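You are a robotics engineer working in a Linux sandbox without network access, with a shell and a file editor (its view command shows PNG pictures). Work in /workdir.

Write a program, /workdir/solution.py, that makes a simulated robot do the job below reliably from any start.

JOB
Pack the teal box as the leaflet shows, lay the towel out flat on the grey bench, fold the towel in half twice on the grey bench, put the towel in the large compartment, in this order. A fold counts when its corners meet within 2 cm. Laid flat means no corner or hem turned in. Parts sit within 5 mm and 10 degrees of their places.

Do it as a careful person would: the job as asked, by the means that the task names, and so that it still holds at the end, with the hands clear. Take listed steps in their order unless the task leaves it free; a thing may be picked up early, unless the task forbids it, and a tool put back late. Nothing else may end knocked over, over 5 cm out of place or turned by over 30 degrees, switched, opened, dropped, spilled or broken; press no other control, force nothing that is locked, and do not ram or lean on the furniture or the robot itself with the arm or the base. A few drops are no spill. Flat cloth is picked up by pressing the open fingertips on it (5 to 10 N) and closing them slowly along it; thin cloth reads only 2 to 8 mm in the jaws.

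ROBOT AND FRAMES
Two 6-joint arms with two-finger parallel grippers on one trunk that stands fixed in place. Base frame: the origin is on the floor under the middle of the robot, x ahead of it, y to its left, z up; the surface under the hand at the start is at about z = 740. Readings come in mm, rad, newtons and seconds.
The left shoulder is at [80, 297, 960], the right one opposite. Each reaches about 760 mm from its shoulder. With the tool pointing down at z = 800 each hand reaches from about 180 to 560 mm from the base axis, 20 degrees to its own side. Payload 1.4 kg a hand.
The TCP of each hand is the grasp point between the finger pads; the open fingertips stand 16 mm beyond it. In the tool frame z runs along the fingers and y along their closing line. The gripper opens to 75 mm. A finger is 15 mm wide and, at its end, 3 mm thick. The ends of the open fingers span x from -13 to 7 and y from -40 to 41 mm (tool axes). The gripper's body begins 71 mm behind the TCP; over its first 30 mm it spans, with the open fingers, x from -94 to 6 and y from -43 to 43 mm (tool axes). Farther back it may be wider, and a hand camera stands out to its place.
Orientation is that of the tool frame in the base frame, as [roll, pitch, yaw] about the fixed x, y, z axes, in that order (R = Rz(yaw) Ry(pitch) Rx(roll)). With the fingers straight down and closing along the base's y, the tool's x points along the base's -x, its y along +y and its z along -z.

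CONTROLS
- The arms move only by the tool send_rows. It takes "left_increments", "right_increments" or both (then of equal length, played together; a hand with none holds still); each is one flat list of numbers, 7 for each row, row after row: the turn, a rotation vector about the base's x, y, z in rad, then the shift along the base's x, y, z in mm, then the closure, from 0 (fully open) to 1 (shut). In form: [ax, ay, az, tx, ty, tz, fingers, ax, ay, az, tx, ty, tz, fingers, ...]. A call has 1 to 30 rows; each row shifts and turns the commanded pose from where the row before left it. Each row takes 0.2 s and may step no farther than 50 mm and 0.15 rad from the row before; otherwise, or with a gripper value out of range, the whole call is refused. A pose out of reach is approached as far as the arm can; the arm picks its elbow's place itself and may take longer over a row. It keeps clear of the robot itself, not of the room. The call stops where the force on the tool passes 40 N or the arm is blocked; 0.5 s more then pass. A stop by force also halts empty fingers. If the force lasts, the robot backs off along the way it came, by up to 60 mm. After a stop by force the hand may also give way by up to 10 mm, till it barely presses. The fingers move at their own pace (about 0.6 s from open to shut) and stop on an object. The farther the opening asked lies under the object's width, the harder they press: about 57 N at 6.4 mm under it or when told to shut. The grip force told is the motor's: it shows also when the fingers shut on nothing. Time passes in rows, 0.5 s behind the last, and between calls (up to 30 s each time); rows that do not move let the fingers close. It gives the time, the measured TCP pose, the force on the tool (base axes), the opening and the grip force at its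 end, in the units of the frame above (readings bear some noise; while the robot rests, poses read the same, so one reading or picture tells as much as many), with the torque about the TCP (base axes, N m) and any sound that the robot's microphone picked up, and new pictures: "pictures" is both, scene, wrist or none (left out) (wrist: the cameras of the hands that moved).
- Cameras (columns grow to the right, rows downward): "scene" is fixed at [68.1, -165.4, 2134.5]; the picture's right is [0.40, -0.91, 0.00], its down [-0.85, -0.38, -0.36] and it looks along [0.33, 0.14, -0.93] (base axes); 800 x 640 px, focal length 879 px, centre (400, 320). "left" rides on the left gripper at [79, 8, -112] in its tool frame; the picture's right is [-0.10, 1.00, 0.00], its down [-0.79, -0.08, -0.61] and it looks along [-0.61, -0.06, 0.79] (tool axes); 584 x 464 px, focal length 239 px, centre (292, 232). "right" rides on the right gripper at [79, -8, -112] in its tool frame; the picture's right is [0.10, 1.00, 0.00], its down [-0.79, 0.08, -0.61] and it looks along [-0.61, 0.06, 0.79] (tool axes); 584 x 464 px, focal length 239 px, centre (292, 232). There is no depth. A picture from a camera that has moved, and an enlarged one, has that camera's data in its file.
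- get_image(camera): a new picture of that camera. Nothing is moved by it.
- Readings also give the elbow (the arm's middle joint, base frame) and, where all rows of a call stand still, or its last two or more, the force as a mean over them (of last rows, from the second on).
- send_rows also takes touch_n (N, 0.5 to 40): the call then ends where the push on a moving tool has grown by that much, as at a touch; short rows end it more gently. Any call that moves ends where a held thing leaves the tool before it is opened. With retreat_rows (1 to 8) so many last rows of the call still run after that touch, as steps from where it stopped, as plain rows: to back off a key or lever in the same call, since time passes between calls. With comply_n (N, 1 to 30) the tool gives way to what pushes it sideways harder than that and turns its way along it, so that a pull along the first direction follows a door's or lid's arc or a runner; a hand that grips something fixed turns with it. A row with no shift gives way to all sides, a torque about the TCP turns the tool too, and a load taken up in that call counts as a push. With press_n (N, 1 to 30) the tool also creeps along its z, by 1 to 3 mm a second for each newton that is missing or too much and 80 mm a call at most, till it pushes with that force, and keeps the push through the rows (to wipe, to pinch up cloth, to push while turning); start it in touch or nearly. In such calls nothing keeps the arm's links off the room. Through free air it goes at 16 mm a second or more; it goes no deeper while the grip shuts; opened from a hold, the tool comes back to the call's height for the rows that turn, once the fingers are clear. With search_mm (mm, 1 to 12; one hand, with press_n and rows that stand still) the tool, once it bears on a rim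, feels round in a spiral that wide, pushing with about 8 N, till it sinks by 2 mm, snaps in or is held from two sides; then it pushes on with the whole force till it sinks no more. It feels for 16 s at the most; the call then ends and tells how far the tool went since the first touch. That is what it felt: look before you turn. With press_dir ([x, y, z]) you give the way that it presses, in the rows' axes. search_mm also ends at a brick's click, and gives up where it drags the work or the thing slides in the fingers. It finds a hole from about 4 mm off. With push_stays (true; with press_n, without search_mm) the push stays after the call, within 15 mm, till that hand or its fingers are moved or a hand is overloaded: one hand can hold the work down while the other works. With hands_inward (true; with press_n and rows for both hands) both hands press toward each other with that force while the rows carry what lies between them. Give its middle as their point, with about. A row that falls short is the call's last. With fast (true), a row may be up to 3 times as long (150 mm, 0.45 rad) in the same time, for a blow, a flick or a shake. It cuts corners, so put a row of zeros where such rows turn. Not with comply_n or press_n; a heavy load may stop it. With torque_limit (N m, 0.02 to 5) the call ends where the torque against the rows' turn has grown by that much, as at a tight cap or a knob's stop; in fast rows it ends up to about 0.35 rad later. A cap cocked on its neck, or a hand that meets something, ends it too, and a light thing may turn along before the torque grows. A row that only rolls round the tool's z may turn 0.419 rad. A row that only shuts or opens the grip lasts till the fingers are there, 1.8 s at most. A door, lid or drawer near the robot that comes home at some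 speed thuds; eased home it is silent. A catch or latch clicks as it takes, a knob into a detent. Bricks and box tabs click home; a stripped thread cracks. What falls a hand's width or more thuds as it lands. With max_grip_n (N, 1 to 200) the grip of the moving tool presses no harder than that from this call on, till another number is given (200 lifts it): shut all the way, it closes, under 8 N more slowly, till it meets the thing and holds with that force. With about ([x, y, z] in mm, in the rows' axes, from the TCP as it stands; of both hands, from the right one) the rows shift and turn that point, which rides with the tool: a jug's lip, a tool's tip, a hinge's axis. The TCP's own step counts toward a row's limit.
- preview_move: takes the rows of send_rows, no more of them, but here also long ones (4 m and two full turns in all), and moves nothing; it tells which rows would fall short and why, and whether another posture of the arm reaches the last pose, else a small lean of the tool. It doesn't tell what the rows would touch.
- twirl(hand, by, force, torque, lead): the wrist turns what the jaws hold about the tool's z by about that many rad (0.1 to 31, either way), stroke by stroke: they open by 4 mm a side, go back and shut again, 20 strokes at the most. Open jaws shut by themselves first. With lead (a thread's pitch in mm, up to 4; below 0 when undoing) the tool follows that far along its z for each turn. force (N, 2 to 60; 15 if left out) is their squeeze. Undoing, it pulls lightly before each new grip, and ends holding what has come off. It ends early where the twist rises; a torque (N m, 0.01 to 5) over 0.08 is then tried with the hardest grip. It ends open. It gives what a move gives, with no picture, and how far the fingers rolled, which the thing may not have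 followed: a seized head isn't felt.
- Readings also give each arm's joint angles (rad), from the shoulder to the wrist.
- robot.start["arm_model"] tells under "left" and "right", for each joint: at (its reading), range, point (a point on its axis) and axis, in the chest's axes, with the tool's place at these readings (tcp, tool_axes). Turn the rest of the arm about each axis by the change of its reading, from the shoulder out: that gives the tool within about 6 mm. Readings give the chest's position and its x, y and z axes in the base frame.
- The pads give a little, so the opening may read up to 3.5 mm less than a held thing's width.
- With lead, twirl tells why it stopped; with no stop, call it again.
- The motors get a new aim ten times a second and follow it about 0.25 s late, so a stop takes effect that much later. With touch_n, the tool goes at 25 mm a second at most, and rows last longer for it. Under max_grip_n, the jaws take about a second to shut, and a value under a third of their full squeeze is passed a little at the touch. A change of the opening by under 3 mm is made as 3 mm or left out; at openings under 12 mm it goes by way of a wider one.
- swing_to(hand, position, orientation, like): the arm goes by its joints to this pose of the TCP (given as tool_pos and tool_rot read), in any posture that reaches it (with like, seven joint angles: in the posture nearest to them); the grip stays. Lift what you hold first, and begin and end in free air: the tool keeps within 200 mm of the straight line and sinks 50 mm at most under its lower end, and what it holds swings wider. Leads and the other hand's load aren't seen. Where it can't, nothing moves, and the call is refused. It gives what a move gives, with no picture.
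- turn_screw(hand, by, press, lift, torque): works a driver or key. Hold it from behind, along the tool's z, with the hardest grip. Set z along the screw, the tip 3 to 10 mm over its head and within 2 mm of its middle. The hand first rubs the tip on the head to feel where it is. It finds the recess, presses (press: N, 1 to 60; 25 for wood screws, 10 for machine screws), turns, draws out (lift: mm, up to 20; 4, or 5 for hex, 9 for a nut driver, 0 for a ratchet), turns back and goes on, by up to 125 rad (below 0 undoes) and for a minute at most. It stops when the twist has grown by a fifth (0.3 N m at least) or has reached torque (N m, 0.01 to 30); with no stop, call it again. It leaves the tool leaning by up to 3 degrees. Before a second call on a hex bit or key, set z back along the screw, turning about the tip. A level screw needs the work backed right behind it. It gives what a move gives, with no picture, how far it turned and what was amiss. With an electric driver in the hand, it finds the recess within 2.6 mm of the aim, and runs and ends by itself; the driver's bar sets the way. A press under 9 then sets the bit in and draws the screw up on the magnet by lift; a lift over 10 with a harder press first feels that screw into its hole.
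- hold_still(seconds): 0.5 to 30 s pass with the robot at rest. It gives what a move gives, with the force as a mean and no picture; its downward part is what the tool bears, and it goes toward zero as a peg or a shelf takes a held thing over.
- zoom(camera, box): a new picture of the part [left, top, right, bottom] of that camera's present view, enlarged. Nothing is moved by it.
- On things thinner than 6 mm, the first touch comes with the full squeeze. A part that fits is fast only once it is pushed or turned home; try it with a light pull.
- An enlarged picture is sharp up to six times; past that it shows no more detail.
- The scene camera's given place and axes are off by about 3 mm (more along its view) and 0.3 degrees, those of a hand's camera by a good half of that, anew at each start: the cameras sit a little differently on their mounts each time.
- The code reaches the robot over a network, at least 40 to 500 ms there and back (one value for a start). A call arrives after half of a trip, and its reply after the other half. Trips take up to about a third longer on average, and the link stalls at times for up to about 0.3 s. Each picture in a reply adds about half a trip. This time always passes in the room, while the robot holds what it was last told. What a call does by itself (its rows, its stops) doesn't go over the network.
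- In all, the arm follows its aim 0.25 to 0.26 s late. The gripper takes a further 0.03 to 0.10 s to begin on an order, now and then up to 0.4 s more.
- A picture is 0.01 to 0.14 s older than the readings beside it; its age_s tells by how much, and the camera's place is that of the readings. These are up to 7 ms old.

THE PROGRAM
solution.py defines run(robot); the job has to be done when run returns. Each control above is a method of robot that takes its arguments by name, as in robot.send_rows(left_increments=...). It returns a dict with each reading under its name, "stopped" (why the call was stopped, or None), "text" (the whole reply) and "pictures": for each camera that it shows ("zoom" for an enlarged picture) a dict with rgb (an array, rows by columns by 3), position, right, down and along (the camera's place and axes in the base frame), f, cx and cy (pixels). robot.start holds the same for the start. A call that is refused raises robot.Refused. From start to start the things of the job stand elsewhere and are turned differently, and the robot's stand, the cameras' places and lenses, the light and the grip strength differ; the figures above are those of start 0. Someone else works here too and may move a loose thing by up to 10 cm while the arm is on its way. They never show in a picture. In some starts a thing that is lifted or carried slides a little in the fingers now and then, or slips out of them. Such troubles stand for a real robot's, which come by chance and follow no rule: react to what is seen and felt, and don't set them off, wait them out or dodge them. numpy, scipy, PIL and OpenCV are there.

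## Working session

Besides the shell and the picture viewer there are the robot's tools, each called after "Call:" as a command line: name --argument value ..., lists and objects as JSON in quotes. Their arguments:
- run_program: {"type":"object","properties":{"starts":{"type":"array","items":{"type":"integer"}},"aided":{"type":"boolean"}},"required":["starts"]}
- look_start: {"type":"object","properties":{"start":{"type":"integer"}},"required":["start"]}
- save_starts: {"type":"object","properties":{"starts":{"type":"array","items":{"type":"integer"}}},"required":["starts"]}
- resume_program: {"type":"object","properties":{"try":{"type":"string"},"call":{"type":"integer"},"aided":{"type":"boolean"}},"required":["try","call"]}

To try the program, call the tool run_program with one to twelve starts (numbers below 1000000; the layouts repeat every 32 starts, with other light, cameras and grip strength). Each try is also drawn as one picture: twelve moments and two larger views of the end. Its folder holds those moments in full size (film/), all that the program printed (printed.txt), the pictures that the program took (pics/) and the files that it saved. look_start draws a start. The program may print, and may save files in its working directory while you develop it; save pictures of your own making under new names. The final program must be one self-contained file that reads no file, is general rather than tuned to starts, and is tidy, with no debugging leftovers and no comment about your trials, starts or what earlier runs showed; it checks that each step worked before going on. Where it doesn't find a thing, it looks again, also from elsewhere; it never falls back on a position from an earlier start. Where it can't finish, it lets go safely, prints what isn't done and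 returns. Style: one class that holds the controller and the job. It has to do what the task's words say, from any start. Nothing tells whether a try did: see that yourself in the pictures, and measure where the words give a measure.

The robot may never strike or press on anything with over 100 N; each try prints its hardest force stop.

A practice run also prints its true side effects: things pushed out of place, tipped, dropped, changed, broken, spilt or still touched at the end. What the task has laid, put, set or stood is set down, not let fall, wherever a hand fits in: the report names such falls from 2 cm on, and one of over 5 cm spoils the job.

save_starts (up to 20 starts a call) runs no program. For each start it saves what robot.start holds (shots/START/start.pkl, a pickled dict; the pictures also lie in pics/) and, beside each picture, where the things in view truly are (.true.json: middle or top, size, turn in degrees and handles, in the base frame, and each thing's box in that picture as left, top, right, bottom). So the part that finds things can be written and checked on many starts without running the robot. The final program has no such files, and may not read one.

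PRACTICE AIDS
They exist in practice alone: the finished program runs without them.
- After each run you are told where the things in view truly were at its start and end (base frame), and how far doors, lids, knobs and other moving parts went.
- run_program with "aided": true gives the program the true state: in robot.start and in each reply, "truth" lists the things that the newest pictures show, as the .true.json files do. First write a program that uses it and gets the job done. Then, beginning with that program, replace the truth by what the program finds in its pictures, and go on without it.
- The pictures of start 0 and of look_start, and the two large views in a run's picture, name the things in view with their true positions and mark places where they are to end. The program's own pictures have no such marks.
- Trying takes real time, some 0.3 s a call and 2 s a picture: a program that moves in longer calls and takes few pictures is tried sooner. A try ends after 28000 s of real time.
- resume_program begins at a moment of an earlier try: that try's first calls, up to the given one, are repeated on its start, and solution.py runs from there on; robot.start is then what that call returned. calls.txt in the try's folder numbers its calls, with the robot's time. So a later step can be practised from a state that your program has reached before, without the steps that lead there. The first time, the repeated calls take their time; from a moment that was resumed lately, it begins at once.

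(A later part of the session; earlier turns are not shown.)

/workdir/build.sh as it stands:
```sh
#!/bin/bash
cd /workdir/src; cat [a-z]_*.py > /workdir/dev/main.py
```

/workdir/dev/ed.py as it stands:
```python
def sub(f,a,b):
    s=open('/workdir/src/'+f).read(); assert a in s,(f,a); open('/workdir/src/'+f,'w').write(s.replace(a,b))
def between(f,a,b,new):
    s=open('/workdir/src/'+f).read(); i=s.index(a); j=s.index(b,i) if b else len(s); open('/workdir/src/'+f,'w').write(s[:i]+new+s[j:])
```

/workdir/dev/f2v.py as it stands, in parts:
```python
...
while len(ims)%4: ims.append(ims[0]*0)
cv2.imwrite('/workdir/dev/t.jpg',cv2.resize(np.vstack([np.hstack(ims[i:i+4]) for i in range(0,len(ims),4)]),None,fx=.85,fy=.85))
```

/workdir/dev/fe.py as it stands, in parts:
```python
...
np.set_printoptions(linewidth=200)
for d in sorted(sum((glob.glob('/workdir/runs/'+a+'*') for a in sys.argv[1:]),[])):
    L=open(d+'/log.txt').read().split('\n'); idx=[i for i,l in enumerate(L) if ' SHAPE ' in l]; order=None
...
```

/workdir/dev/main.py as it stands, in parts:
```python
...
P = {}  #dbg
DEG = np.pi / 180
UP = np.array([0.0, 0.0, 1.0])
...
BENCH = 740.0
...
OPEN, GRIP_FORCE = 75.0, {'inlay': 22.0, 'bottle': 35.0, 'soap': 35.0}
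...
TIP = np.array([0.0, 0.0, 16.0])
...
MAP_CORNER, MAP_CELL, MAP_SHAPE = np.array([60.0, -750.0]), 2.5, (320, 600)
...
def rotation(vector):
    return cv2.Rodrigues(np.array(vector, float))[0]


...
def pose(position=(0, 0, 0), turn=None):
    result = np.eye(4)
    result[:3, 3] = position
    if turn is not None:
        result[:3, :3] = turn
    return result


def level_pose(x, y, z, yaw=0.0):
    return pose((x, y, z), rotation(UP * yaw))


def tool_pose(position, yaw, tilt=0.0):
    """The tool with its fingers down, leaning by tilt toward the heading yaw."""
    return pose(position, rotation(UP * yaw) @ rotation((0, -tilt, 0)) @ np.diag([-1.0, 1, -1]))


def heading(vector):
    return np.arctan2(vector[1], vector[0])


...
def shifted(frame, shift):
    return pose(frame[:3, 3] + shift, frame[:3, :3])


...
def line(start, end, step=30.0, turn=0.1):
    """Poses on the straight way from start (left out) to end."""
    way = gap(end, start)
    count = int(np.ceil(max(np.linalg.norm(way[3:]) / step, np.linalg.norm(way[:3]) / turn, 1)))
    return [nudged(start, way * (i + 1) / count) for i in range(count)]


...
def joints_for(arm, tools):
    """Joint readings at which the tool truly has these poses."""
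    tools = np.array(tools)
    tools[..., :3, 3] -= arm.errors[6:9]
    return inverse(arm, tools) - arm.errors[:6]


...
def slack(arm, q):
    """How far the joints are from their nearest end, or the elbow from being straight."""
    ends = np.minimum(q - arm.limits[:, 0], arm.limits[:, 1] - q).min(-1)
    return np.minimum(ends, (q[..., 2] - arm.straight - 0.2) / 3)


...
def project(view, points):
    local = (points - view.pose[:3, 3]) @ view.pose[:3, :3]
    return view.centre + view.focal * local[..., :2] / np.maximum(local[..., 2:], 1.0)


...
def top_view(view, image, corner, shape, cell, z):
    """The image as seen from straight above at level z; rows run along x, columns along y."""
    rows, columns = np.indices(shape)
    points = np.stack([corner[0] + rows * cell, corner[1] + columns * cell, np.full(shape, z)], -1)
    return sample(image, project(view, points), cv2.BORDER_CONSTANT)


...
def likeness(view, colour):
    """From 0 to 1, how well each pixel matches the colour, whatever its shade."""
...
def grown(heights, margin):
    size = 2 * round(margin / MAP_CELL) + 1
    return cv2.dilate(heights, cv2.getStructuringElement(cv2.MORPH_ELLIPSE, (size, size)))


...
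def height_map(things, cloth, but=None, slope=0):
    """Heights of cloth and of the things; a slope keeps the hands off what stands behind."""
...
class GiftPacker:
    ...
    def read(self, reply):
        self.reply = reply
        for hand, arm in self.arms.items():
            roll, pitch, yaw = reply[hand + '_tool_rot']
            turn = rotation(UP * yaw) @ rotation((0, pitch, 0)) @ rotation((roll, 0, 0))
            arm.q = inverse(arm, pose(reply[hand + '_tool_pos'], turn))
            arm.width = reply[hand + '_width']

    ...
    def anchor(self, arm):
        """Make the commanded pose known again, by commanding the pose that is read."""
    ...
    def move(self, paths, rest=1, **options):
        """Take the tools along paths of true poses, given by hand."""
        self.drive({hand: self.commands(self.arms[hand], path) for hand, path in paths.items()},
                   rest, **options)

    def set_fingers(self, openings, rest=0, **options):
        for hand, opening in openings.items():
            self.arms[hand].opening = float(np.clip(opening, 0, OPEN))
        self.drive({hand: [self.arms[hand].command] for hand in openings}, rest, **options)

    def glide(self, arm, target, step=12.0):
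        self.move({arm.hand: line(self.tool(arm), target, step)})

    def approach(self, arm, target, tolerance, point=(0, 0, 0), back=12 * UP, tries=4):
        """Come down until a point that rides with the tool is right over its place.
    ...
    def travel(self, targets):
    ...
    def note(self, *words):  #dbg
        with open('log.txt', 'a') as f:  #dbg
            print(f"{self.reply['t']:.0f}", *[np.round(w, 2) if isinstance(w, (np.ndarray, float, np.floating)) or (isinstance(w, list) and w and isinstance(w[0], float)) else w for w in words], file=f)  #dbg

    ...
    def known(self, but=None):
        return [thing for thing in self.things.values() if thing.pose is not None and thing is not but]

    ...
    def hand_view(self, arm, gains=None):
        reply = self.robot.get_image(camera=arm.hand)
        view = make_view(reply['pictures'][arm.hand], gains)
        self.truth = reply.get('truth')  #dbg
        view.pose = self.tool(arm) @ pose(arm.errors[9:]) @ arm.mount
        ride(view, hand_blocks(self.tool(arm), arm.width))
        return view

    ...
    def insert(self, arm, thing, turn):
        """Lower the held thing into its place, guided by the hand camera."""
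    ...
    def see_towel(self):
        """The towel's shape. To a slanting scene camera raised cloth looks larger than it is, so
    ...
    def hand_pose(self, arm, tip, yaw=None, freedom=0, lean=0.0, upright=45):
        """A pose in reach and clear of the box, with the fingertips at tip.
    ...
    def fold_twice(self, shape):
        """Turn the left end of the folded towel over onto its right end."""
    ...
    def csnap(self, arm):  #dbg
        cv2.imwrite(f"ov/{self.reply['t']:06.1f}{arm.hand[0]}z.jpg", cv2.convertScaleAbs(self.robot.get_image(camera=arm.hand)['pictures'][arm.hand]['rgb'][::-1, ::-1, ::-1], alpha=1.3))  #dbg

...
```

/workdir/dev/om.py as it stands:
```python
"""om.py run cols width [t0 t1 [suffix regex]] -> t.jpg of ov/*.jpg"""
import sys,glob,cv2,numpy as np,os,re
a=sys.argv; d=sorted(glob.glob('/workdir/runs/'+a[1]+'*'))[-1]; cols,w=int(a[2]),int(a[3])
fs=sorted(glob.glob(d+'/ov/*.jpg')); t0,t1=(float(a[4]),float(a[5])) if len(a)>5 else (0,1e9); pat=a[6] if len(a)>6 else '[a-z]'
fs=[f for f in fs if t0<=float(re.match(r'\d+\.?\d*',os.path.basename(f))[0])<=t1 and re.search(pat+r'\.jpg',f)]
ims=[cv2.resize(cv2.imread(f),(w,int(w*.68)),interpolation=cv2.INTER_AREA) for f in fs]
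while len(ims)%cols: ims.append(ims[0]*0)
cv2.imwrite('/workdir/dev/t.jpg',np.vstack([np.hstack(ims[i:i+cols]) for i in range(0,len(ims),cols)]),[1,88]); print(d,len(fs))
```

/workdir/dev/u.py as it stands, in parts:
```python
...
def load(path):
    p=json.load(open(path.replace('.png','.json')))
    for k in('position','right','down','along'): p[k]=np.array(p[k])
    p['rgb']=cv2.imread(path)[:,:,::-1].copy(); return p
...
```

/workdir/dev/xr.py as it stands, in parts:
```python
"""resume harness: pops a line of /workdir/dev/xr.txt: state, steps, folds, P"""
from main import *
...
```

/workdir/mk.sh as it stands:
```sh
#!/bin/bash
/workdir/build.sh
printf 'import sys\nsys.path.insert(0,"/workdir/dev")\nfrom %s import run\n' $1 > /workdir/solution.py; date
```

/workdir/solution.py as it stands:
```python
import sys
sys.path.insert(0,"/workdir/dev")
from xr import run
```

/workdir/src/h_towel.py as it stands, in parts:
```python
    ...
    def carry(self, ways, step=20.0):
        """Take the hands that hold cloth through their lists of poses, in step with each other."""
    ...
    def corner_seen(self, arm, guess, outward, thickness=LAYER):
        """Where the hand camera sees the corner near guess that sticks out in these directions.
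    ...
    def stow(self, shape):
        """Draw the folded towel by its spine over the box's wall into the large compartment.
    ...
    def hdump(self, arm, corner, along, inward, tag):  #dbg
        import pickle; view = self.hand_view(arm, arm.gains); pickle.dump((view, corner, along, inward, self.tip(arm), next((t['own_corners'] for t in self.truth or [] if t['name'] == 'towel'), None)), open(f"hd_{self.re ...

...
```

Call:
resume_program --try "048_start0" --call 398 --aided true

```text
start 0: the program ran to its end; ended at 917 s after 43 calls; force stops 0; side effects: none; picture: runs/054_start0/film.png
truly, at the start (base frame, mm): foam inlay middle [635.0, 134.0, 750.0], turned 85.0 degrees; orange lotion bottle middle [376.0, 214.0, 772.0], turned 136.0 degrees; blue lotion bottle middle [534.0, 235.0, 772.0], turned -24.0 degrees; green lotion bottle middle [272.0, 22.0, 772.0], turned -104.0 degrees; red lotion bottle middle [483.0, 174.0, 772.0], turned 137.0 degrees; purple wrapped soap middle [333.0, 145.0, 762.0], turned 62.0 degrees; pink wrapped soap middle [491.0, 114.0, 762.0], turned 138.0 degrees; cream wrapped soap middle [290.0, 210.0, 762.0], turned 22.0 degrees; towel middle [428.0, -43.0, 762.0], its own corners [[413.0, 33.0, 766.0], [473.0, -33.0, 743.0], [455.0, 34.0, 743.0], [333.0, -156.0, 744.0]], 27% lying open; grey bench top [595.0, -230.0, 740.0], turned -90.0 degrees; large compartment top [392.0, 380.0, 744.0], turned -90.0 degrees; teal box middle [440.0, 380.0, 758.0], turned -90.0 degrees; pink sample box middle [445.0, 605.0, 748.0], turned 0.0 degrees; white mailer right inner wall middle [310.0, 621.0, 741.0], turned to 0.0 degrees (shut 90.0, open 0.0)
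truly, at the end (base frame, mm): foam inlay middle [538.0, 378.0, 754.0], turned -90.0 degrees; orange lotion bottle middle [559.0, 448.0, 776.0], turned 106.0 degrees; blue lotion bottle middle [560.0, 402.0, 776.0], turned -8.0 degrees; green lotion bottle middle [558.0, 354.0, 776.0], turned 15.0 degrees; red lotion bottle middle [558.0, 308.0, 776.0], turned -177.0 degrees; purple wrapped soap middle [516.0, 441.0, 766.0], turned 90.0 degrees; pink wrapped soap middle [517.0, 378.0, 766.0], turned 90.0 degrees; cream wrapped soap middle [516.0, 315.0, 766.0], turned 90.0 degrees; towel middle [390.0, -117.0, 752.0], its own corners [[319.0, -192.0, 743.0], [315.0, -174.0, 765.0], [318.0, -177.0, 774.0], [315.0, -182.0, 743.0]], 26% lying open; grey bench top [595.0, -230.0, 740.0], turned -90.0 degrees; large compartment top [390.0, 379.0, 744.0], turned -90.0 degrees; white mailer right inner wall middle [310.0, 621.0, 741.0], turned to 0.0 degrees (shut 90.0, open 0.0); white mailer right wall top middle [310.0, 655.0, 741.0], turned to 0.0 degrees (shut 90.0, open 0.0); white mailer right outer wall middle [310.0, 690.0, 741.0], turned to -0.0 degrees (shut 90.0, open 0.0); white mailer right back ear middle [396.0, 700.0, 741.0], turned to 0.0 degrees (shut 90.0, open 0.0); pink sample box middle [445.0, 605.0, 748.0], turned 0.0 degrees
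truly, parts that move: white mailer right inner wall turns from 90 (shut) to 0 (open) degrees: 0 at the start, 0 to 0 on the way, 0 at the end; white mailer right front ear turns from 90 (shut) to 0 (open) degrees: -0 at the start, -0 to -0 on the way, -0 at the end; white mailer right wall top turns from 90 (shut) to 0 (open) degrees: 0 at the start, 0 to 0 on the way, 0 at the end; white mailer right outer wall turns from 90 (shut) to 0 (open) degrees: -0 at the start, -0 to -0 on the way, -0 at the end; white mailer front wall turns from 90 (shut) to 0 (open) degrees: 0 at the start, 0 to 0 on the way, 0 at the end; white mailer right back ear turns from 90 (shut) to 0 (open) degrees: 0 at the start, 0 to 0 on the way, 0 at the end
```

```bash
cd /workdir; python dev/fe.py 052 053 054; cat > dev/hd.py <<'E'
import sys,glob,pickle; sys.path.insert(0,'/workdir/dev')
from main import *
ims=[]
for f in sorted(sum((glob.glob('/workdir/runs/'+a+'*/hd_*.pkl') for a in sys.argv[1:]),[])):
    view,corner,along,inward,tip,T=pickle.load(open(f,'rb'))
    im=np.uint8(np.clip(view.image[:,:,::-1]*1.4,0,255)).copy()
    for i,c in enumerate(T): cv2.circle(im,tuple(np.int32(project(view,np.array(c)))),3,(0,255,0),1)
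    im=im[::-1,::-1][150:,80:520].copy()
    cv2.putText(im,f[14:].replace('_start','s').replace('/hd','')[:-4],(2,14),0,.5,(0,255,255),1)
    ims.append(im)
while len(ims)%4: ims.append(ims[0]*0)
cv2.imwrite('/workdir/dev/t.jpg',np.vstack([np.hstack(ims[i:i+4]) for i in range(0,len(ims),4)]))
E
python dev/hd.py 052 053 054
```

```text
/052_start0 826 F1 top-bottom L (16,-24) R (5,2) ['3.8', '3.8'] [] 0.48 [149. 297.] D329 [6, 6, 3, 
            885 F2 (0,-6) (-5,-30) (-13,-23) E30 ['5.2'] ['74.21 34.78'] [] 0.26 [149. 164.] D214 [9, 9, 6, 
/053_start0 826 F1 top-bottom L (-3,-18) R (-3,8) ['3.8', '5.9'] [] 0.48 [147. 298.] D329 [4, 4, 2, 
            879 F2 (-10,-9) (-15,-13) (-12,-20) E23 ['5.6'] ['71.08 33.33'] [] 0.24 [143. 155.] D210 [5, 5, 5, 
/054_start0 826 F1 top-bottom L (-3,-29) R (4,-2) ['3.8', '6.3'] [] 0.49 [147. 306.] D332 [9, 9, 6, 
            879 F2 (-3,3) (1,-15) (-3,-5) E18 ['6.6'] ['51.52 34.75'] [] 0.24 [148. 155.] D210 [7, 7, 6, 
```

View /workdir/dev/t.jpg

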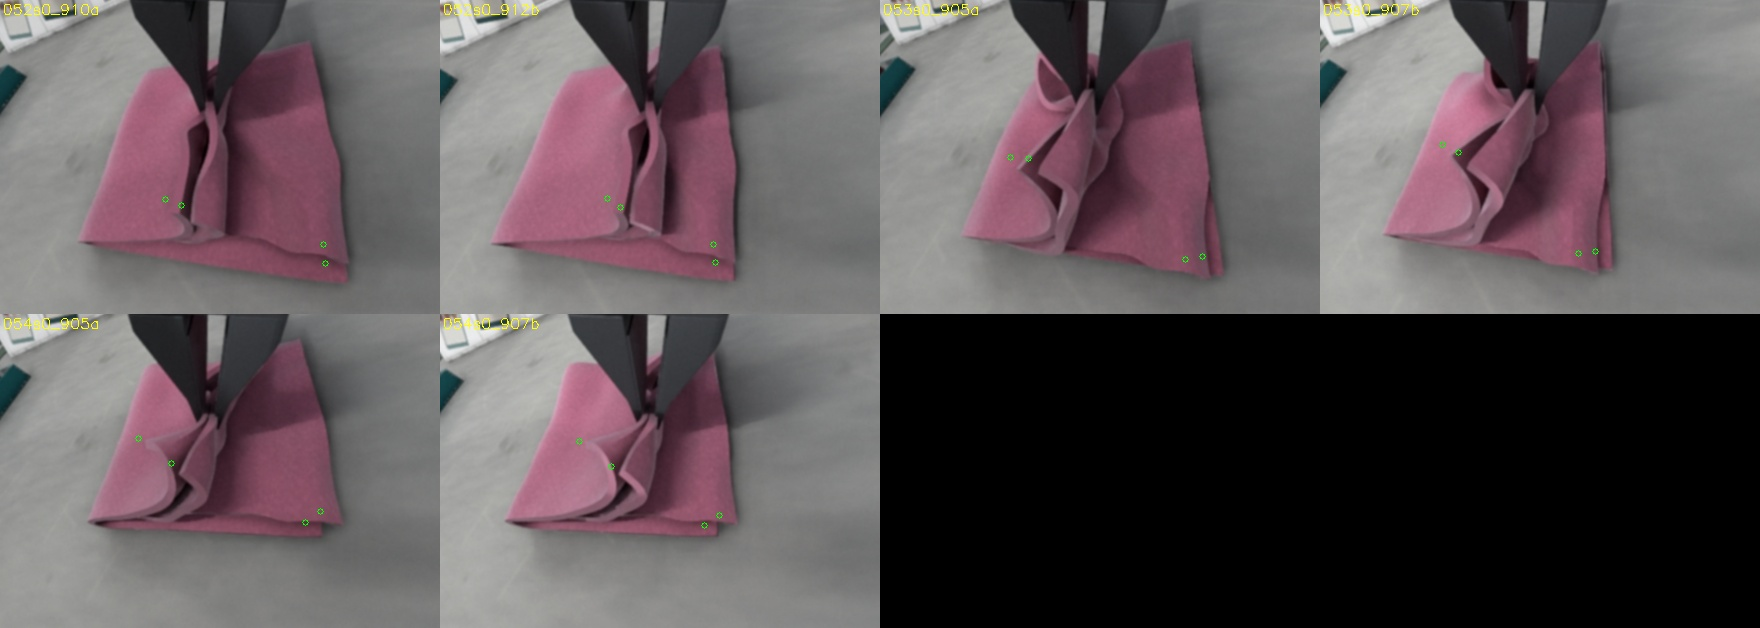

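```bash
cd /workdir; cat > dev/hm.py <<'E'
import sys,glob,pickle; sys.path.insert(0,'/workdir/dev')
from main import *
np.set_printoptions(precision=1,suppress=True)
for f in sorted(sum((glob.glob('/workdir/runs/'+a+'*/hd_*.pkl') for a in sys.argv[1:]),[])):
    view,corner,along,inward,tip,T=pickle.load(open(f,'rb'))
    c0=np.round(corner)-(40,40)
    out=[]
    for z in (12,):
        like=likeness(view,'towel'); m=top_view(view,like,c0,(220,260),1.0,BENCH+z)>.4
        p=np.argwhere(m)+c0-corner; u,v=p@along,-p@inward
        for lo,hi in ((5,25),(25,45),(45,70)):
            k=(u>lo)&(u<hi); out+=[np.percentile(v[k],[.2,99.8])]
    T=np.array(T)[:,:2]-corner
    print(f[14:],*out,'tip',np.r_[(tip[:2]-corner)@along,-(tip[:2]-corner)@inward,tip[2]],'true',(-T@inward))
E
python dev/hm.py 052 053 054; python - <<'E'
import glob,cv2,numpy as np
ims=[cv2.imread(sorted(glob.glob(f'/workdir/runs/{r}_start0/ov/*rh.jpg'))[-1])[100:,50:550] for r in ('052','053','054')]
cv2.imwrite('/workdir/dev/t.jpg',np.hstack(ims))
E
```

```text
052_start0/hd_910a.pkl [ -0.2 168.4] [ -3.4 167.2] [ -4.8 167.6] tip [ 78.8  60.9 781.7] true [ 9.5 63.8 70.9 10.2]
052_start0/hd_912b.pkl [ -1.2 168.2] [ -4.4 167.2] [ -5.8 165.3] tip [ 80.6  38.2 777.1] true [ 9.5 41.8 47.  10.2]
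053_start0/hd_905a.pkl [ -0. 164.] [ -0. 163.] [ -2. 162.] tip [ 77.1  58.6 782.7] true [16. 62. 79.  9.]
053_start0/hd_907b.pkl [ -1.  158.6] [ -2. 157.] [ -3. 154.] tip [ 77.1  36.8 777.5] true [16. 44. 60.  9.]
054_start0/hd_905a.pkl [ -1.  168.8] [ -1.5 167.5] [ -3.  167.3] tip [ 55.7  61.8 780.4] true [ 8.  65.5 88.4 16.7]
054_start0/hd_907b.pkl [ -2.9 168.4] [ -2.9 166.7] [ -3.8 166. ] tip [ 58.5  39.  776.2] true [ 7.  42.5 65.4 15.7]
```

View /workdir/dev/t.jpg

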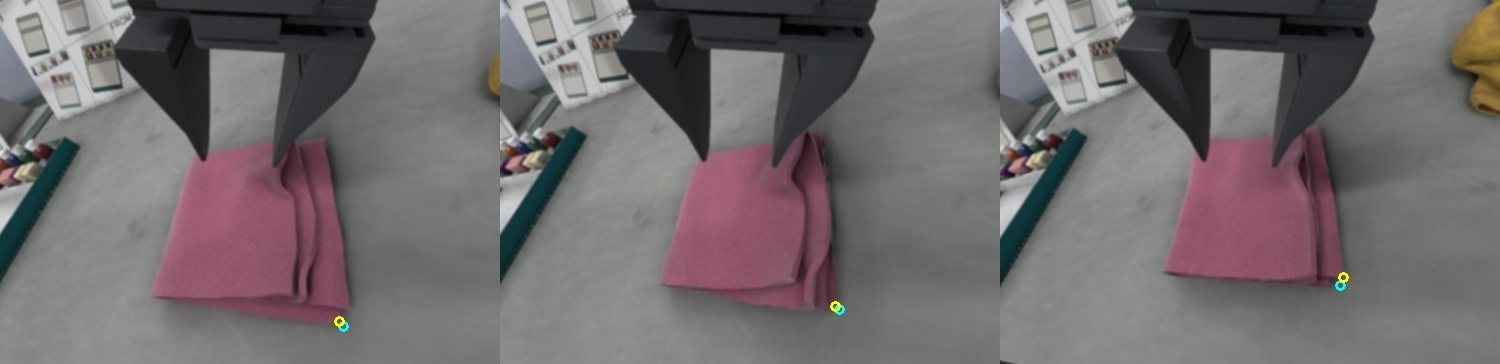

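```bash
cd /workdir; cat > dev/nudge.py <<'E'
from main import *
def corners(s,tag):
    s.hand_view(s.arms['right'],s.arms['right'].gains)
    T=np.array(next(t['own_corners'] for t in s.truth if t['name']=='towel')); s.note('NUDGE',tag,np.int32(T).tolist()); return T
def drag(s,arm,spot,d,force=3,opening=0,layers=4):
    arm.opening=opening
    tool=s.hand_pose(arm,(*spot,BENCH+layers*6),0,0,0,10)
    s.travel({arm.hand:shifted(tool,UP*50)}) if np.linalg.norm(s.tip(arm)[:2]-spot)>150 else s.glide(arm,shifted(tool,UP*40))
    s.approach(arm,shifted(tool,UP*8),3,TIP,tries=1)
    f=1-opening/OPEN
    s.read(s.robot.send_rows(**{arm.hand+'_increments':[0,0,0,0,0,0,f]*8},press_n=force,press_dir=[0,0,-1])); a=s.tip(arm); fa=s.reply[arm.hand+'_ft_force']
    s.read(s.robot.send_rows(**{arm.hand+'_increments':[0,0,0,d[0]/8,d[1]/8,0,f]*8+[0,0,0,0,0,0,f]},press_n=force,press_dir=[0,0,-1])); s.anchor(arm)
    s.note('NUDGE drag',a,s.tip(arm)-a,np.array(fa),np.array(s.reply[arm.hand+'_ft_force']))
    s.glide(arm,shifted(s.tool(arm),UP*60)); s.csnap(arm)
def test(s):
    P['over']=-8
    s.obstacles=grown(height_map(s.known(),np.zeros(MAP_SHAPE),slope=60),8)
    s.fold_twice(s.see_towel()); arm=s.arms['right']
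    for where,d,force,op in P['trials']:
        T=corners(s,'')
        drag(s,arm,T[2,:2]+where,d,force,op)
    corners(s,'end')
E
cat > dev/xr.txt <<'E'
state='048_start0/st_877.pkl'; steps=0; P=dict(trials=[((60,25),(0,-15),3,0),((60,25),(0,-15),3,0),((70,95),(0,15),3,0),((50,25),(-12,0),3,0),((50,25),(12,0),3,0),((25,25),(0,-12),1,0)]); from nudge import test as pre
E
./mk.sh xr
```

```text
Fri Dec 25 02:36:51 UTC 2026
```

Call:
resume_program --try "048_start0" --call 420 --aided true

```text
start 0: the program ran to its end; ended at 987 s after 71 calls; force stops 0; side effects: none; picture: runs/055_start0/film.png
truly, at the start (base frame, mm): foam inlay middle [635.0, 134.0, 750.0], turned 85.0 degrees; orange lotion bottle middle [376.0, 214.0, 772.0], turned 136.0 degrees; blue lotion bottle middle [534.0, 235.0, 772.0], turned -24.0 degrees; green lotion bottle middle [272.0, 22.0, 772.0], turned -104.0 degrees; red lotion bottle middle [483.0, 174.0, 772.0], turned 137.0 degrees; purple wrapped soap middle [333.0, 145.0, 762.0], turned 62.0 degrees; pink wrapped soap middle [491.0, 114.0, 762.0], turned 138.0 degrees; cream wrapped soap middle [290.0, 210.0, 762.0], turned 22.0 degrees; towel middle [428.0, -43.0, 762.0], its own corners [[413.0, 33.0, 766.0], [473.0, -33.0, 743.0], [455.0, 34.0, 743.0], [333.0, -156.0, 744.0]], 27% lying open; grey bench top [595.0, -230.0, 740.0], turned -90.0 degrees; large compartment top [392.0, 380.0, 744.0], turned -90.0 degrees; teal box middle [440.0, 380.0, 758.0], turned -90.0 degrees; pink sample box middle [445.0, 605.0, 748.0], turned 0.0 degrees; white mailer right inner wall middle [310.0, 621.0, 741.0], turned to 0.0 degrees (shut 90.0, open 0.0)
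truly, at the end (base frame, mm): foam inlay middle [538.0, 378.0, 754.0], turned -90.0 degrees; orange lotion bottle middle [559.0, 448.0, 776.0], turned 106.0 degrees; blue lotion bottle middle [560.0, 402.0, 776.0], turned -8.0 degrees; green lotion bottle middle [558.0, 354.0, 776.0], turned 15.0 degrees; red lotion bottle middle [558.0, 308.0, 776.0], turned -177.0 degrees; purple wrapped soap middle [516.0, 441.0, 766.0], turned 90.0 degrees; pink wrapped soap middle [517.0, 378.0, 766.0], turned 90.0 degrees; cream wrapped soap middle [516.0, 315.0, 766.0], turned 90.0 degrees; towel middle [410.0, -100.0, 752.0], its own corners [[338.0, -171.0, 748.0], [341.0, -169.0, 770.0], [336.0, -155.0, 768.0], [342.0, -174.0, 743.0]], 27% lying open; grey bench top [595.0, -230.0, 740.0], turned -90.0 degrees; large compartment top [390.0, 379.0, 744.0], turned -90.0 degrees; white mailer right inner wall middle [310.0, 621.0, 741.0], turned to 0.0 degrees (shut 90.0, open 0.0); white mailer right wall top middle [310.0, 655.0, 741.0], turned to 0.0 degrees (shut 90.0, open 0.0); white mailer right outer wall middle [310.0, 690.0, 741.0], turned to -0.0 degrees (shut 90.0, open 0.0); white mailer right back ear middle [396.0, 700.0, 741.0], turned to 0.0 degrees (shut 90.0, open 0.0); pink sample box middle [445.0, 605.0, 748.0], turned 0.0 degrees
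truly, parts that move: white mailer right inner wall turns from 90 (shut) to 0 (open) degrees: 0 at the start, 0 to 0 on the way, 0 at the end; white mailer right wall top turns from 90 (shut) to 0 (open) degrees: 0 at the start, 0 to 0 on the way, 0 at the end; white mailer right outer wall turns from 90 (shut) to 0 (open) degrees: -0 at the start, -0 to -0 on the way, -0 at the end; white mailer right back ear turns from 90 (shut) to 0 (open) degrees: 0 at the start, 0 to 0 on the way, 0 at the end; white mailer right lid wing turns from 90 (shut) to 0 (open) degrees: 0 at the start, 0 to 0 on the way, 0 at the end
```

```bash
cd /workdir; grep "NUDGE\|Trace\|Error" runs/055_start0/log.txt; python dev/om.py 055 3 584 0 9999 rz
```

```text
910 NUDGE  [[339, -175, 747], [341, -174, 770], [337, -161, 769], [343, -178, 743]]
920 NUDGE drag [ 398.4 -137.2  752.1] [ 0.3 -0.8 -0.5] [0.1 0.6 3.5] [-0.8  0.3  4.7]
922 NUDGE  [[338, -175, 747], [341, -174, 770], [337, -161, 768], [343, -179, 743]]
931 NUDGE drag [ 398.4 -135.2  752.1] [ 0.2 -0.7 -0.8] [-0.5 -1.   4.8] [0.8 0.7 5.4]
933 NUDGE  [[338, -175, 747], [341, -174, 770], [337, -161, 768], [343, -179, 743]]
944 NUDGE drag [407.5 -65.6 753.4] [-2.2  7.1 -0.6] [ 0.5 -0.2  3. ] [ 0.7 -0.8  2.4]
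946 NUDGE  [[338, -170, 747], [341, -169, 770], [336, -155, 767], [342, -174, 743]]
956 NUDGE drag [ 383.8 -130.   752.4] [-0.3  0.3 -1.1] [-0.1  0.1  3.6] [ 0.9 -0.3  5.2]
958 NUDGE  [[338, -170, 748], [341, -169, 770], [336, -155, 768], [342, -174, 743]]
967 NUDGE drag [ 385.1 -130.3  752.6] [ 0.1 -0.5  0.1] [0.  0.3 3.5] [-0.3  1.   3.4]
969 NUDGE  [[338, -170, 748], [341, -169, 770], [336, -155, 768], [342, -174, 743]]
979 NUDGE drag [ 360.2 -129.6  763.1] [-0.6 -1.9 -7. ] [0.9 1.1 0.2] [-0.1  0.8  2. ]
981 NUDGE end [[338, -171, 748], [341, -169, 770], [336, -155, 768], [342, -174, 743]]
/workdir/runs/055_start0 6
```

View /workdir/dev/t.jpg

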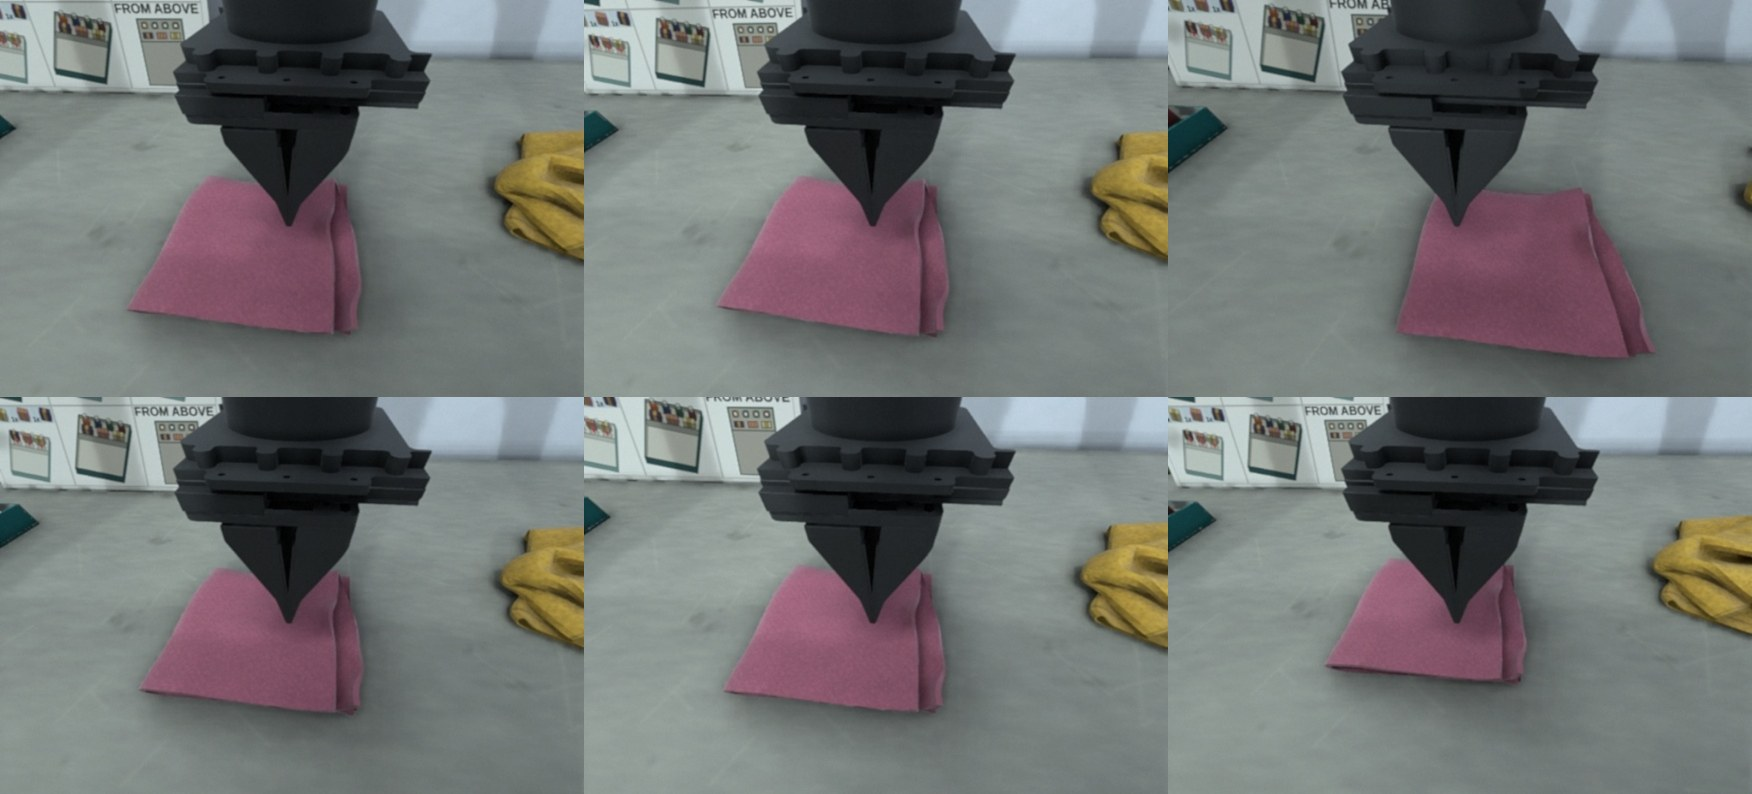

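```bash
cd /workdir; sed -n '/^def tool_pose/,/^def /p;/^def slack/,/^def /p;/^def hand_points/,/^def /p;/^def hand_blocks/,/^def /p;/^def tip_line/,/^def /p;/^def measure_arm/,/^def forward/p' src/b_geom.py; cat > /tmp/k.py <<'E'
import sys,pickle; sys.path.insert(0,'/workdir/dev')
from main import *
np.set_printoptions(precision=0,suppress=True,linewidth=200)
s=GiftPacker.__new__(GiftPacker); vars(s).update(pickle.load(open('/workdir/runs/048_start0/st_877.pkl','rb')))
arm=s.arms['right']
for x,y in ((400,-165),(340,-165),(450,-165),(400,-100)):
  for lean in (25,40,50,60,70):
    best=[]
    for tilt in (-20,-10,0,10,20,30,40):
        t=level_pose(x,y,775,0)@pose(turn=rotation((lean*DEG,0,0)))@tool_pose((0,0,0),0,tilt*DEG)@pose(-TIP)
        q=joints_for(arm,t); best.append(slack(arm,q)/DEG)
        if tilt==0: q0=q
    print(x,y,lean,np.array(best),q0/DEG)
print({k:v for k,v in vars(arm).items() if 'lim' in k or 'range' in k})
E
python /tmp/k.py
```

```text
def tool_pose(position, yaw, tilt=0.0):
    """The tool with its fingers down, leaning by tilt toward the heading yaw."""
    return pose(position, rotation(UP * yaw) @ rotation((0, -tilt, 0)) @ np.diag([-1.0, 1, -1]))


def heading(vector):
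def measure_arm(model, chest):
    """Link lengths and joint ranges out of the robot's own arm model."""
    joints = [0, 1, 3, 4, 5, 6]
    points = np.array(model['point'])[joints] + chest
    axes = unit(np.array(model['axis'])[joints])
    upper, lower = points[2] - points[1], points[3] - points[2]
    wrist = points[4] + axes[4] * ((points[3] - points[4]) @ axes[4])
    return Record(
        base=np.r_[points[0, :2], points[1, 2]],
        side=np.sign(axes[0, 2]),
        limits=np.array(model['range'])[joints],
        lengths=np.linalg.norm([(points[1] - points[0]) * (1, 1, 0), upper, lower,
                                wrist - points[3]], axis=1),
        straight=model['at'][3] - np.arccos(unit(upper) @ unit(lower)),
        reach=np.array(model['tool_axes']) @ (np.array(model['tcp']) + chest - wrist))


def forward(arm, q):
def slack(arm, q):
    """How far the joints are from their nearest end, or the elbow from being straight."""
    ends = np.minimum(q - arm.limits[:, 0], arm.limits[:, 1] - q).min(-1)
    return np.minimum(ends, (q[..., 2] - arm.straight - 0.2) / 3)


def tip_line(arm, start, end, count):
def tip_line(arm, start, end, count):
    """Tool poses that take the fingertips straight from start to end while the joints turn evenly."""
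    tips = np.linspace(transform(start, TIP), transform(end, TIP), count + 1)
    joints = np.linspace(*joints_for(arm, [start, end]), count + 1) + arm.errors[:6]
    return [pose(tip, forward(arm, q)[:3, :3]) @ pose(-TIP) for tip, q in zip(tips[1:], joints[1:])]


def plate_block():
def hand_points(opening):
    """Points on the outside of the hand and its camera, in the tool frame."""
    fingers = [(x, side * (opening / 2 + share * thick), z) for x, z, thick in FINGER_OUTLINE
               for side in (-1, 1) for share in (0, 1)]
    body = itertools.product((6, -27, -60, -94), np.linspace(-56, 56, 8), (-71, -105))
    camera = block_corners((86, 0, -121), (15, 22, 15))
    boom = [(x, 0, -118) for x in (25, 45, 65)] + [(86, 0, -100), (104, 0, -121)]
    wrist = [(-44 + 45 * np.cos(a), 45 * np.sin(a), -165) for a in np.arange(8) * np.pi / 4]
    return np.vstack([fingers, list(body), camera, boom, wrist, [(-135, 0, -175)]])


def hand_blocks(tool, opening):
def hand_blocks(tool, opening):
    """The hand as blocks (frame, centre, half size) that hide things from a camera."""
    fingers = [(tool, (x, side * (opening / 2 + thick), z), (wide, thick + 1, long))
               for x, z, wide, thick, long in ((-2, 4, 10, 3, 13), (-14, -28, 22, 7, 19),
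                                               (-43, -59, 50, 12, 12)) for side in (-1, 1)]
    return fingers + [(tool, (-44, 0, -125), (52, 62, 55))]


# ---------------------------------------------------------------- the things' shapes

def new_thing(name, kind, frame=None):
400 -165 25 [15. 21. 26. 30. 35. 35. 25.] [ 11.  38. 103.  33.  67.  11.]
400 -165 40 [15. 21. 27. 31. 36. 32. 22.] [  5.  41. 105.  29.  52.   5.]
400 -165 50 [15. 21. 26. 31. 36. 31. 22.] [  1.  45. 105.  28.  42.   1.]
400 -165 60 [10. 20. 26. 30. 33. 31. 11.] [ -1.  50. 103.  29.  32.  -4.]
400 -165 70 [-4. 17. 20. 20. 24. 19. -5.] [ -3.  56.  98.  35.  22. -12.]
340 -165 25 [23. 28. 32. 36. 31. 21. 12.] [ 12.  28. 121.  24.  67.  13.]
340 -165 40 [23. 28. 32. 37. 28. 17.  9.] [  5.  32. 123.  20.  52.   6.]
340 -165 50 [23. 28. 32. 37. 27. 17.  8.] [  1.  36. 122.  19.  42.   1.]
340 -165 60 [21. 27. 30. 30. 27. 17. -6.] [ -2.  42. 120.  20.  32.  -5.]
340 -165 70 [ 12.  23.  20.  20.  23.   5. -23.] [ -4.  49. 116.  26.  22. -14.]
450 -165 25 [ 5. 14. 20. 26. 30. 34. 37.] [ 9. 47. 86. 41. 67. 10.]
450 -165 40 [ 5. 14. 21. 26. 31. 35. 35.] [ 4. 50. 88. 38. 52.  5.]
450 -165 50 [-1. 14. 21. 27. 31. 35. 34.] [ 1. 53. 88. 37. 42.  1.]
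450 -165 60 [-16.  12.  20.  26.  32.  36.  22.] [-1. 58. 86. 38. 32. -4.]
450 -165 70 [-25.   9.  19.  20.  24.  28.   7.] [ -3.  64.  81.  43.  22. -11.]
400 -100 25 [14. 20. 25. 29. 33. 37. 31.] [ 20.  40. 100.  30.  68.  21.]
400 -100 40 [15. 21. 27. 31. 35. 34. 26.] [ 14.  41. 105.  21.  53.  17.]
400 -100 50 [15. 22. 27. 32. 36. 32. 21.] [ 11.  44. 107.  15.  43.  16.]
400 -100 60 [14. 21. 28. 33. 37. 25.  6.] [  8.  48. 108.  10.  32.  15.]
400 -100 70 [ 12.  20.  20.  25.  28.   7. -10.] [  6.  52. 108.   2.  22.  16.]
{'limits': array([[-3.,  3.],
       [-2.,  2.],
       [ 0.,  3.],
       [-2.,  2.],
       [ 0.,  3.],
       [-2.,  2.]])}
```

```bash
cd /workdir; cat > /tmp/e2.py <<'E'
import sys; sys.path.insert(0,'/workdir/dev')
from ed import *
between('h_towel.py',"        offset = (aside + 6) * along - (depth - 3) * inward","    def stow(",'''        offset = (aside + P.get('ax', 4)) * along - (depth - P.get('less', 14)) * inward
        L = P.get('lean', 60)

        def arc(places):
            return {arm.hand: [self.hand_pose(arm, (*(start + share * (corner + offset - start)), BENCH + z),
                                              heading(along), 0, lean * DEG, 12) for share, z, lean in places]}

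        self.carry(arc([(0.07, 32, 0), (0.3, 75, 12), (0.5, 90, 25), (0.72, 75, 38)]), 12)
        corner = self.corner_seen(arm, corner, [-along, inward], 2 * LAYER)
        self.carry(arc([(0.85, 50, L - 8), (0.92, 38, L)]), 8)
        self.hdump(arm, corner, along, inward, 'a')  #dbg
        self.carry(arc([(1, 36, L)]), 6)
        self.hdump(arm, corner, along, inward, 'b')  #dbg
        self.set_fingers({arm.hand: 26.0}, 2)
        tool = self.tool(arm)
        self.move({arm.hand: line(tool, tool @ pose((0, 0, -45)), 8)})
        self.hdump(arm, corner, along, inward, 'c')  #dbg
        self.glide(arm, shifted(self.tool(arm), UP * 50))
        self.hdump(arm, corner, along, inward, 'd')  #dbg

''')
E
python /tmp/e2.py; sed -i 's/im=im\[::-1,::-1\]\[150:,80:520\].copy()/im=im[::-1,::-1][130:,50:530].copy()/' dev/hd.py
cat > dev/xr.txt <<'E'
state='048_start0/st_877.pkl'; steps=1; folds=1
E
./mk.sh xr
```

```text
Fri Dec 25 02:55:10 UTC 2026
```

Call:
resume_program --try "048_start0" --call 420 --aided true

```text
start 0: the program ran to its end; ended at 923 s after 24 calls; force stops 0; side effects: none; picture: runs/056_start0/film.png
truly, at the start (base frame, mm): foam inlay middle [635.0, 134.0, 750.0], turned 85.0 degrees; orange lotion bottle middle [376.0, 214.0, 772.0], turned 136.0 degrees; blue lotion bottle middle [534.0, 235.0, 772.0], turned -24.0 degrees; green lotion bottle middle [272.0, 22.0, 772.0], turned -104.0 degrees; red lotion bottle middle [483.0, 174.0, 772.0], turned 137.0 degrees; purple wrapped soap middle [333.0, 145.0, 762.0], turned 62.0 degrees; pink wrapped soap middle [491.0, 114.0, 762.0], turned 138.0 degrees; cream wrapped soap middle [290.0, 210.0, 762.0], turned 22.0 degrees; towel middle [428.0, -43.0,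 762.0], its own corners [[413.0, 33.0, 766.0], [473.0, -33.0, 743.0], [455.0, 34.0, 743.0], [333.0, -156.0, 744.0]], 27% lying open; grey bench top [595.0, -230.0, 740.0], turned -90.0 degrees; large compartment top [392.0, 380.0, 744.0], turned -90.0 degrees; teal box middle [440.0, 380.0, 758.0], turned -90.0 degrees; pink sample box middle [445.0, 605.0, 748.0], turned 0.0 degrees; white mailer right inner wall middle [310.0, 621.0, 741.0], turned to 0.0 degrees (shut 90.0, open 0.0)
truly, at the end (base frame, mm): foam inlay middle [538.0, 378.0, 754.0], turned -90.0 degrees; orange lotion bottle middle [559.0, 448.0, 776.0], turned 106.0 degrees; blue lotion bottle middle [560.0, 402.0, 776.0], turned -8.0 degrees; green lotion bottle middle [558.0, 354.0, 776.0], turned 15.0 degrees; red lotion bottle middle [558.0, 308.0, 776.0], turned -177.0 degrees; purple wrapped soap middle [516.0, 441.0, 766.0], turned 90.0 degrees; pink wrapped soap middle [517.0, 378.0, 766.0], turned 90.0 degrees; cream wrapped soap middle [516.0, 315.0, 766.0], turned 90.0 degrees; towel middle [412.0, -118.0, 753.0], its own corners [[339.0, -177.0, 747.0], [350.0, -202.0, 756.0], [349.0, -192.0, 767.0], [343.0, -181.0, 743.0]], 27% lying open; grey bench top [595.0, -230.0, 740.0], turned -90.0 degrees; large compartment top [390.0, 379.0, 744.0], turned -90.0 degrees; white mailer right front ear middle [223.0, 700.0, 741.0], turned to -0.0 degrees (shut 90.0, open 0.0); white mailer right inner wall middle [310.0, 621.0, 741.0], turned to 0.0 degrees (shut 90.0, open 0.0); white mailer right wall top middle [310.0, 655.0, 741.0], turned to 0.0 degrees (shut 90.0, open 0.0); white mailer right outer wall middle [310.0, 690.0, 741.0], turned to -0.0 degrees (shut 90.0, open 0.0);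 white mailer front wall middle [222.0, 810.0, 741.0], turned to 0.0 degrees (shut 90.0, open 0.0)
truly, parts that move: white mailer right inner wall turns from 90 (shut) to 0 (open) degrees: 0 at the start, 0 to 0 on the way, 0 at the end; white mailer right front ear turns from 90 (shut) to 0 (open) degrees: -0 at the start, -0 to -0 on the way, -0 at the end; white mailer right wall top turns from 90 (shut) to 0 (open) degrees: 0 at the start, 0 to 0 on the way, 0 at the end; white mailer right outer wall turns from 90 (shut) to 0 (open) degrees: -0 at the start, -0 to -0 on the way, -0 at the end; white mailer front wall turns from 90 (shut) to 0 (open) degrees: 0 at the start, 0 to 0 on the way, 0 at the end
```

```bash
cd /workdir; grep -v "approach" runs/056_start0/log.txt | cut -c1-200; python dev/hd.py 056
```

```text
878 SHAPE 0.48 [148. 298.] D330 [5, 3, 1, 5] 128
878 TOWEL [[340, -180, 749], [341, 95, 748], [345, 106, 743], [344, -192, 743]] 0.52 762.0
878 STEP 1 {'diagonal': 1, None: 3, 'triangle': 1, 'open': 2, 0: 1, 1: 1}
885 corner right [340.  98.] [ 3. -1.]
891 press [412.7  87.  746.9  47.9   1.9] None
894 press [412.4  87.3 746.5  47.9   6.9] None
896 press [419.6  78.3 749.3   8.    9.4] None
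897 material 72.37 34.69
902 carried [ 412.2 -109.6  807.2   -2.7   -3.5   -7.8    5.2]
902 corner right [ 334. -188.] [-3. 11.]
905 carried [ 409.1 -148.7  774.2   -1.9   -1.1   -3.8    5.2]
907 carried [ 410.5 -167.3  774.3    0.1    0.    -1.7    5.2]
923 SHAPE 0.24 [147. 159.] D207 [12, 17, 17, 3] 114
923 TOWEL [[339, -177, 747], [350, -202, 756], [349, -192, 767], [343, -181, 743]] 0.27 779.0
```

View /workdir/dev/t.jpg

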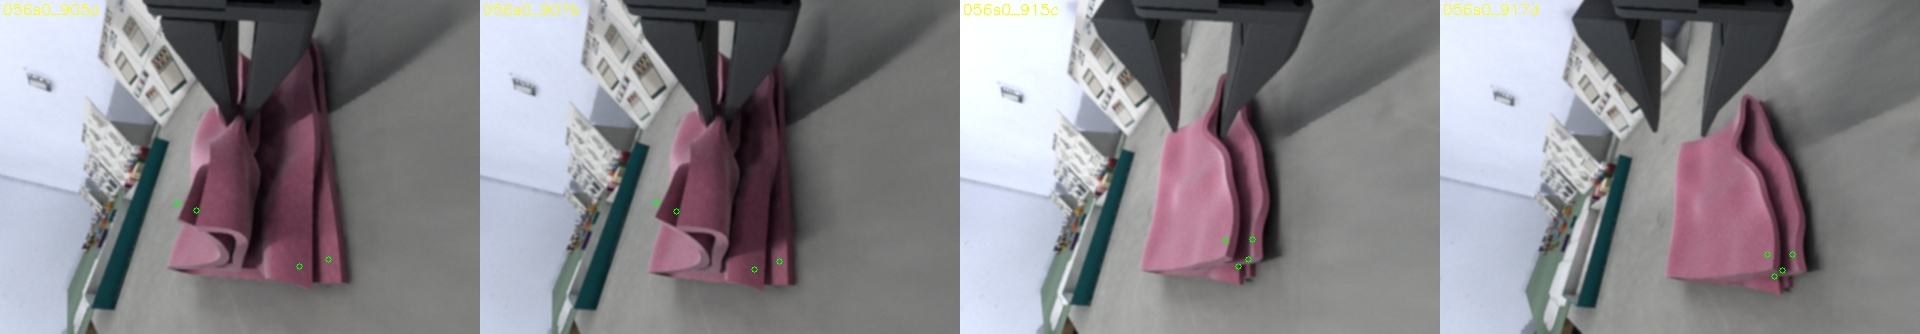

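```bash
cd /workdir; cat > dev/xr.txt <<'E'
state='048_start0/st_826.pkl'; steps=2; P=dict(shift=2,less=-4,ax=0)
state='048_start0/st_826.pkl'; steps=2; P=dict(shift=-7,less=-4,ax=0)
state='048_start0/st_826.pkl'; steps=2; P=dict(shift=7,less=-4,ax=0)
state='048_start0/st_826.pkl'; steps=2; P=dict(shift=-3,less=-4,ax=0,dd2=-7)
state='048_start0/st_826.pkl'; steps=2; P=dict(shift=0,less=-4,ax=0,dd2=5)
E
./mk.sh xr
```

```text
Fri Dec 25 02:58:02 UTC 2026
```

Call:
resume_program --try "048_start0" --call 398 --aided true

```text
start 0: the program ran to its end; ended at 919 s after 45 calls; force stops 0; side effects: none; picture: runs/057_start0/film.png
truly, at the start (base frame, mm): foam inlay middle [635.0, 134.0, 750.0], turned 85.0 degrees; orange lotion bottle middle [376.0, 214.0, 772.0], turned 136.0 degrees; blue lotion bottle middle [534.0, 235.0, 772.0], turned -24.0 degrees; green lotion bottle middle [272.0, 22.0, 772.0], turned -104.0 degrees; red lotion bottle middle [483.0, 174.0, 772.0], turned 137.0 degrees; purple wrapped soap middle [333.0, 145.0, 762.0], turned 62.0 degrees; pink wrapped soap middle [491.0, 114.0, 762.0], turned 138.0 degrees; cream wrapped soap middle [290.0, 210.0, 762.0], turned 22.0 degrees; towel middle [428.0, -43.0, 762.0], its own corners [[413.0, 33.0, 766.0], [473.0, -33.0, 743.0], [455.0, 34.0, 743.0], [333.0, -156.0, 744.0]], 27% lying open; grey bench top [595.0, -230.0, 740.0], turned -90.0 degrees; large compartment top [392.0, 380.0, 744.0], turned -90.0 degrees; teal box middle [440.0, 380.0, 758.0], turned -90.0 degrees; pink sample box middle [445.0, 605.0, 748.0], turned 0.0 degrees; white mailer right inner wall middle [310.0, 621.0, 741.0], turned to 0.0 degrees (shut 90.0, open 0.0)
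truly, at the end (base frame, mm): foam inlay middle [538.0, 378.0, 754.0], turned -90.0 degrees; orange lotion bottle middle [559.0, 448.0, 776.0], turned 106.0 degrees; blue lotion bottle middle [560.0, 402.0, 776.0], turned -8.0 degrees; green lotion bottle middle [558.0, 354.0, 776.0], turned 15.0 degrees; red lotion bottle middle [558.0, 308.0, 776.0], turned -177.0 degrees; purple wrapped soap middle [516.0, 441.0, 766.0], turned 90.0 degrees; pink wrapped soap middle [517.0, 378.0, 766.0], turned 90.0 degrees; cream wrapped soap middle [516.0, 315.0, 766.0], turned 90.0 degrees; towel middle [400.0, -107.0, 753.0], its own corners [[330.0, -184.0, 749.0], [330.0, -160.0, 768.0], [341.0, -158.0, 774.0], [333.0, -188.0, 743.0]], 28% lying open; grey bench top [595.0, -230.0, 740.0], turned -90.0 degrees; large compartment top [390.0, 379.0, 744.0], turned -90.0 degrees; white mailer right inner wall middle [310.0, 621.0, 741.0], turned to 0.0 degrees (shut 90.0, open 0.0); white mailer right wall top middle [310.0, 655.0, 741.0], turned to 0.0 degrees (shut 90.0, open 0.0); white mailer right outer wall middle [310.0, 690.0, 741.0], turned to -0.0 degrees (shut 90.0, open 0.0); white mailer right back ear middle [396.0, 700.0, 741.0], turned to 0.0 degrees (shut 90.0, open 0.0); pink sample box middle [445.0, 605.0, 748.0], turned 0.0 degrees
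truly, parts that move: white mailer right inner wall turns from 90 (shut) to 0 (open) degrees: 0 at the start, 0 to 0 on the way, 0 at the end; white mailer right front ear turns from 90 (shut) to 0 (open) degrees: -0 at the start, -0 to -0 on the way, -0 at the end; white mailer right wall top turns from 90 (shut) to 0 (open) degrees: 0 at the start, 0 to 0 on the way, 0 at the end; white mailer right outer wall turns from 90 (shut) to 0 (open) degrees: -0 at the start, -0 to -0 on the way, -0 at the end; white mailer front wall turns from 90 (shut) to 0 (open) degrees: 0 at the start, 0 to 0 on the way, 0 at the end; white mailer right back ear turns from 90 (shut) to 0 (open) degrees: 0 at the start, 0 to 0 on the way, 0 at the end
```

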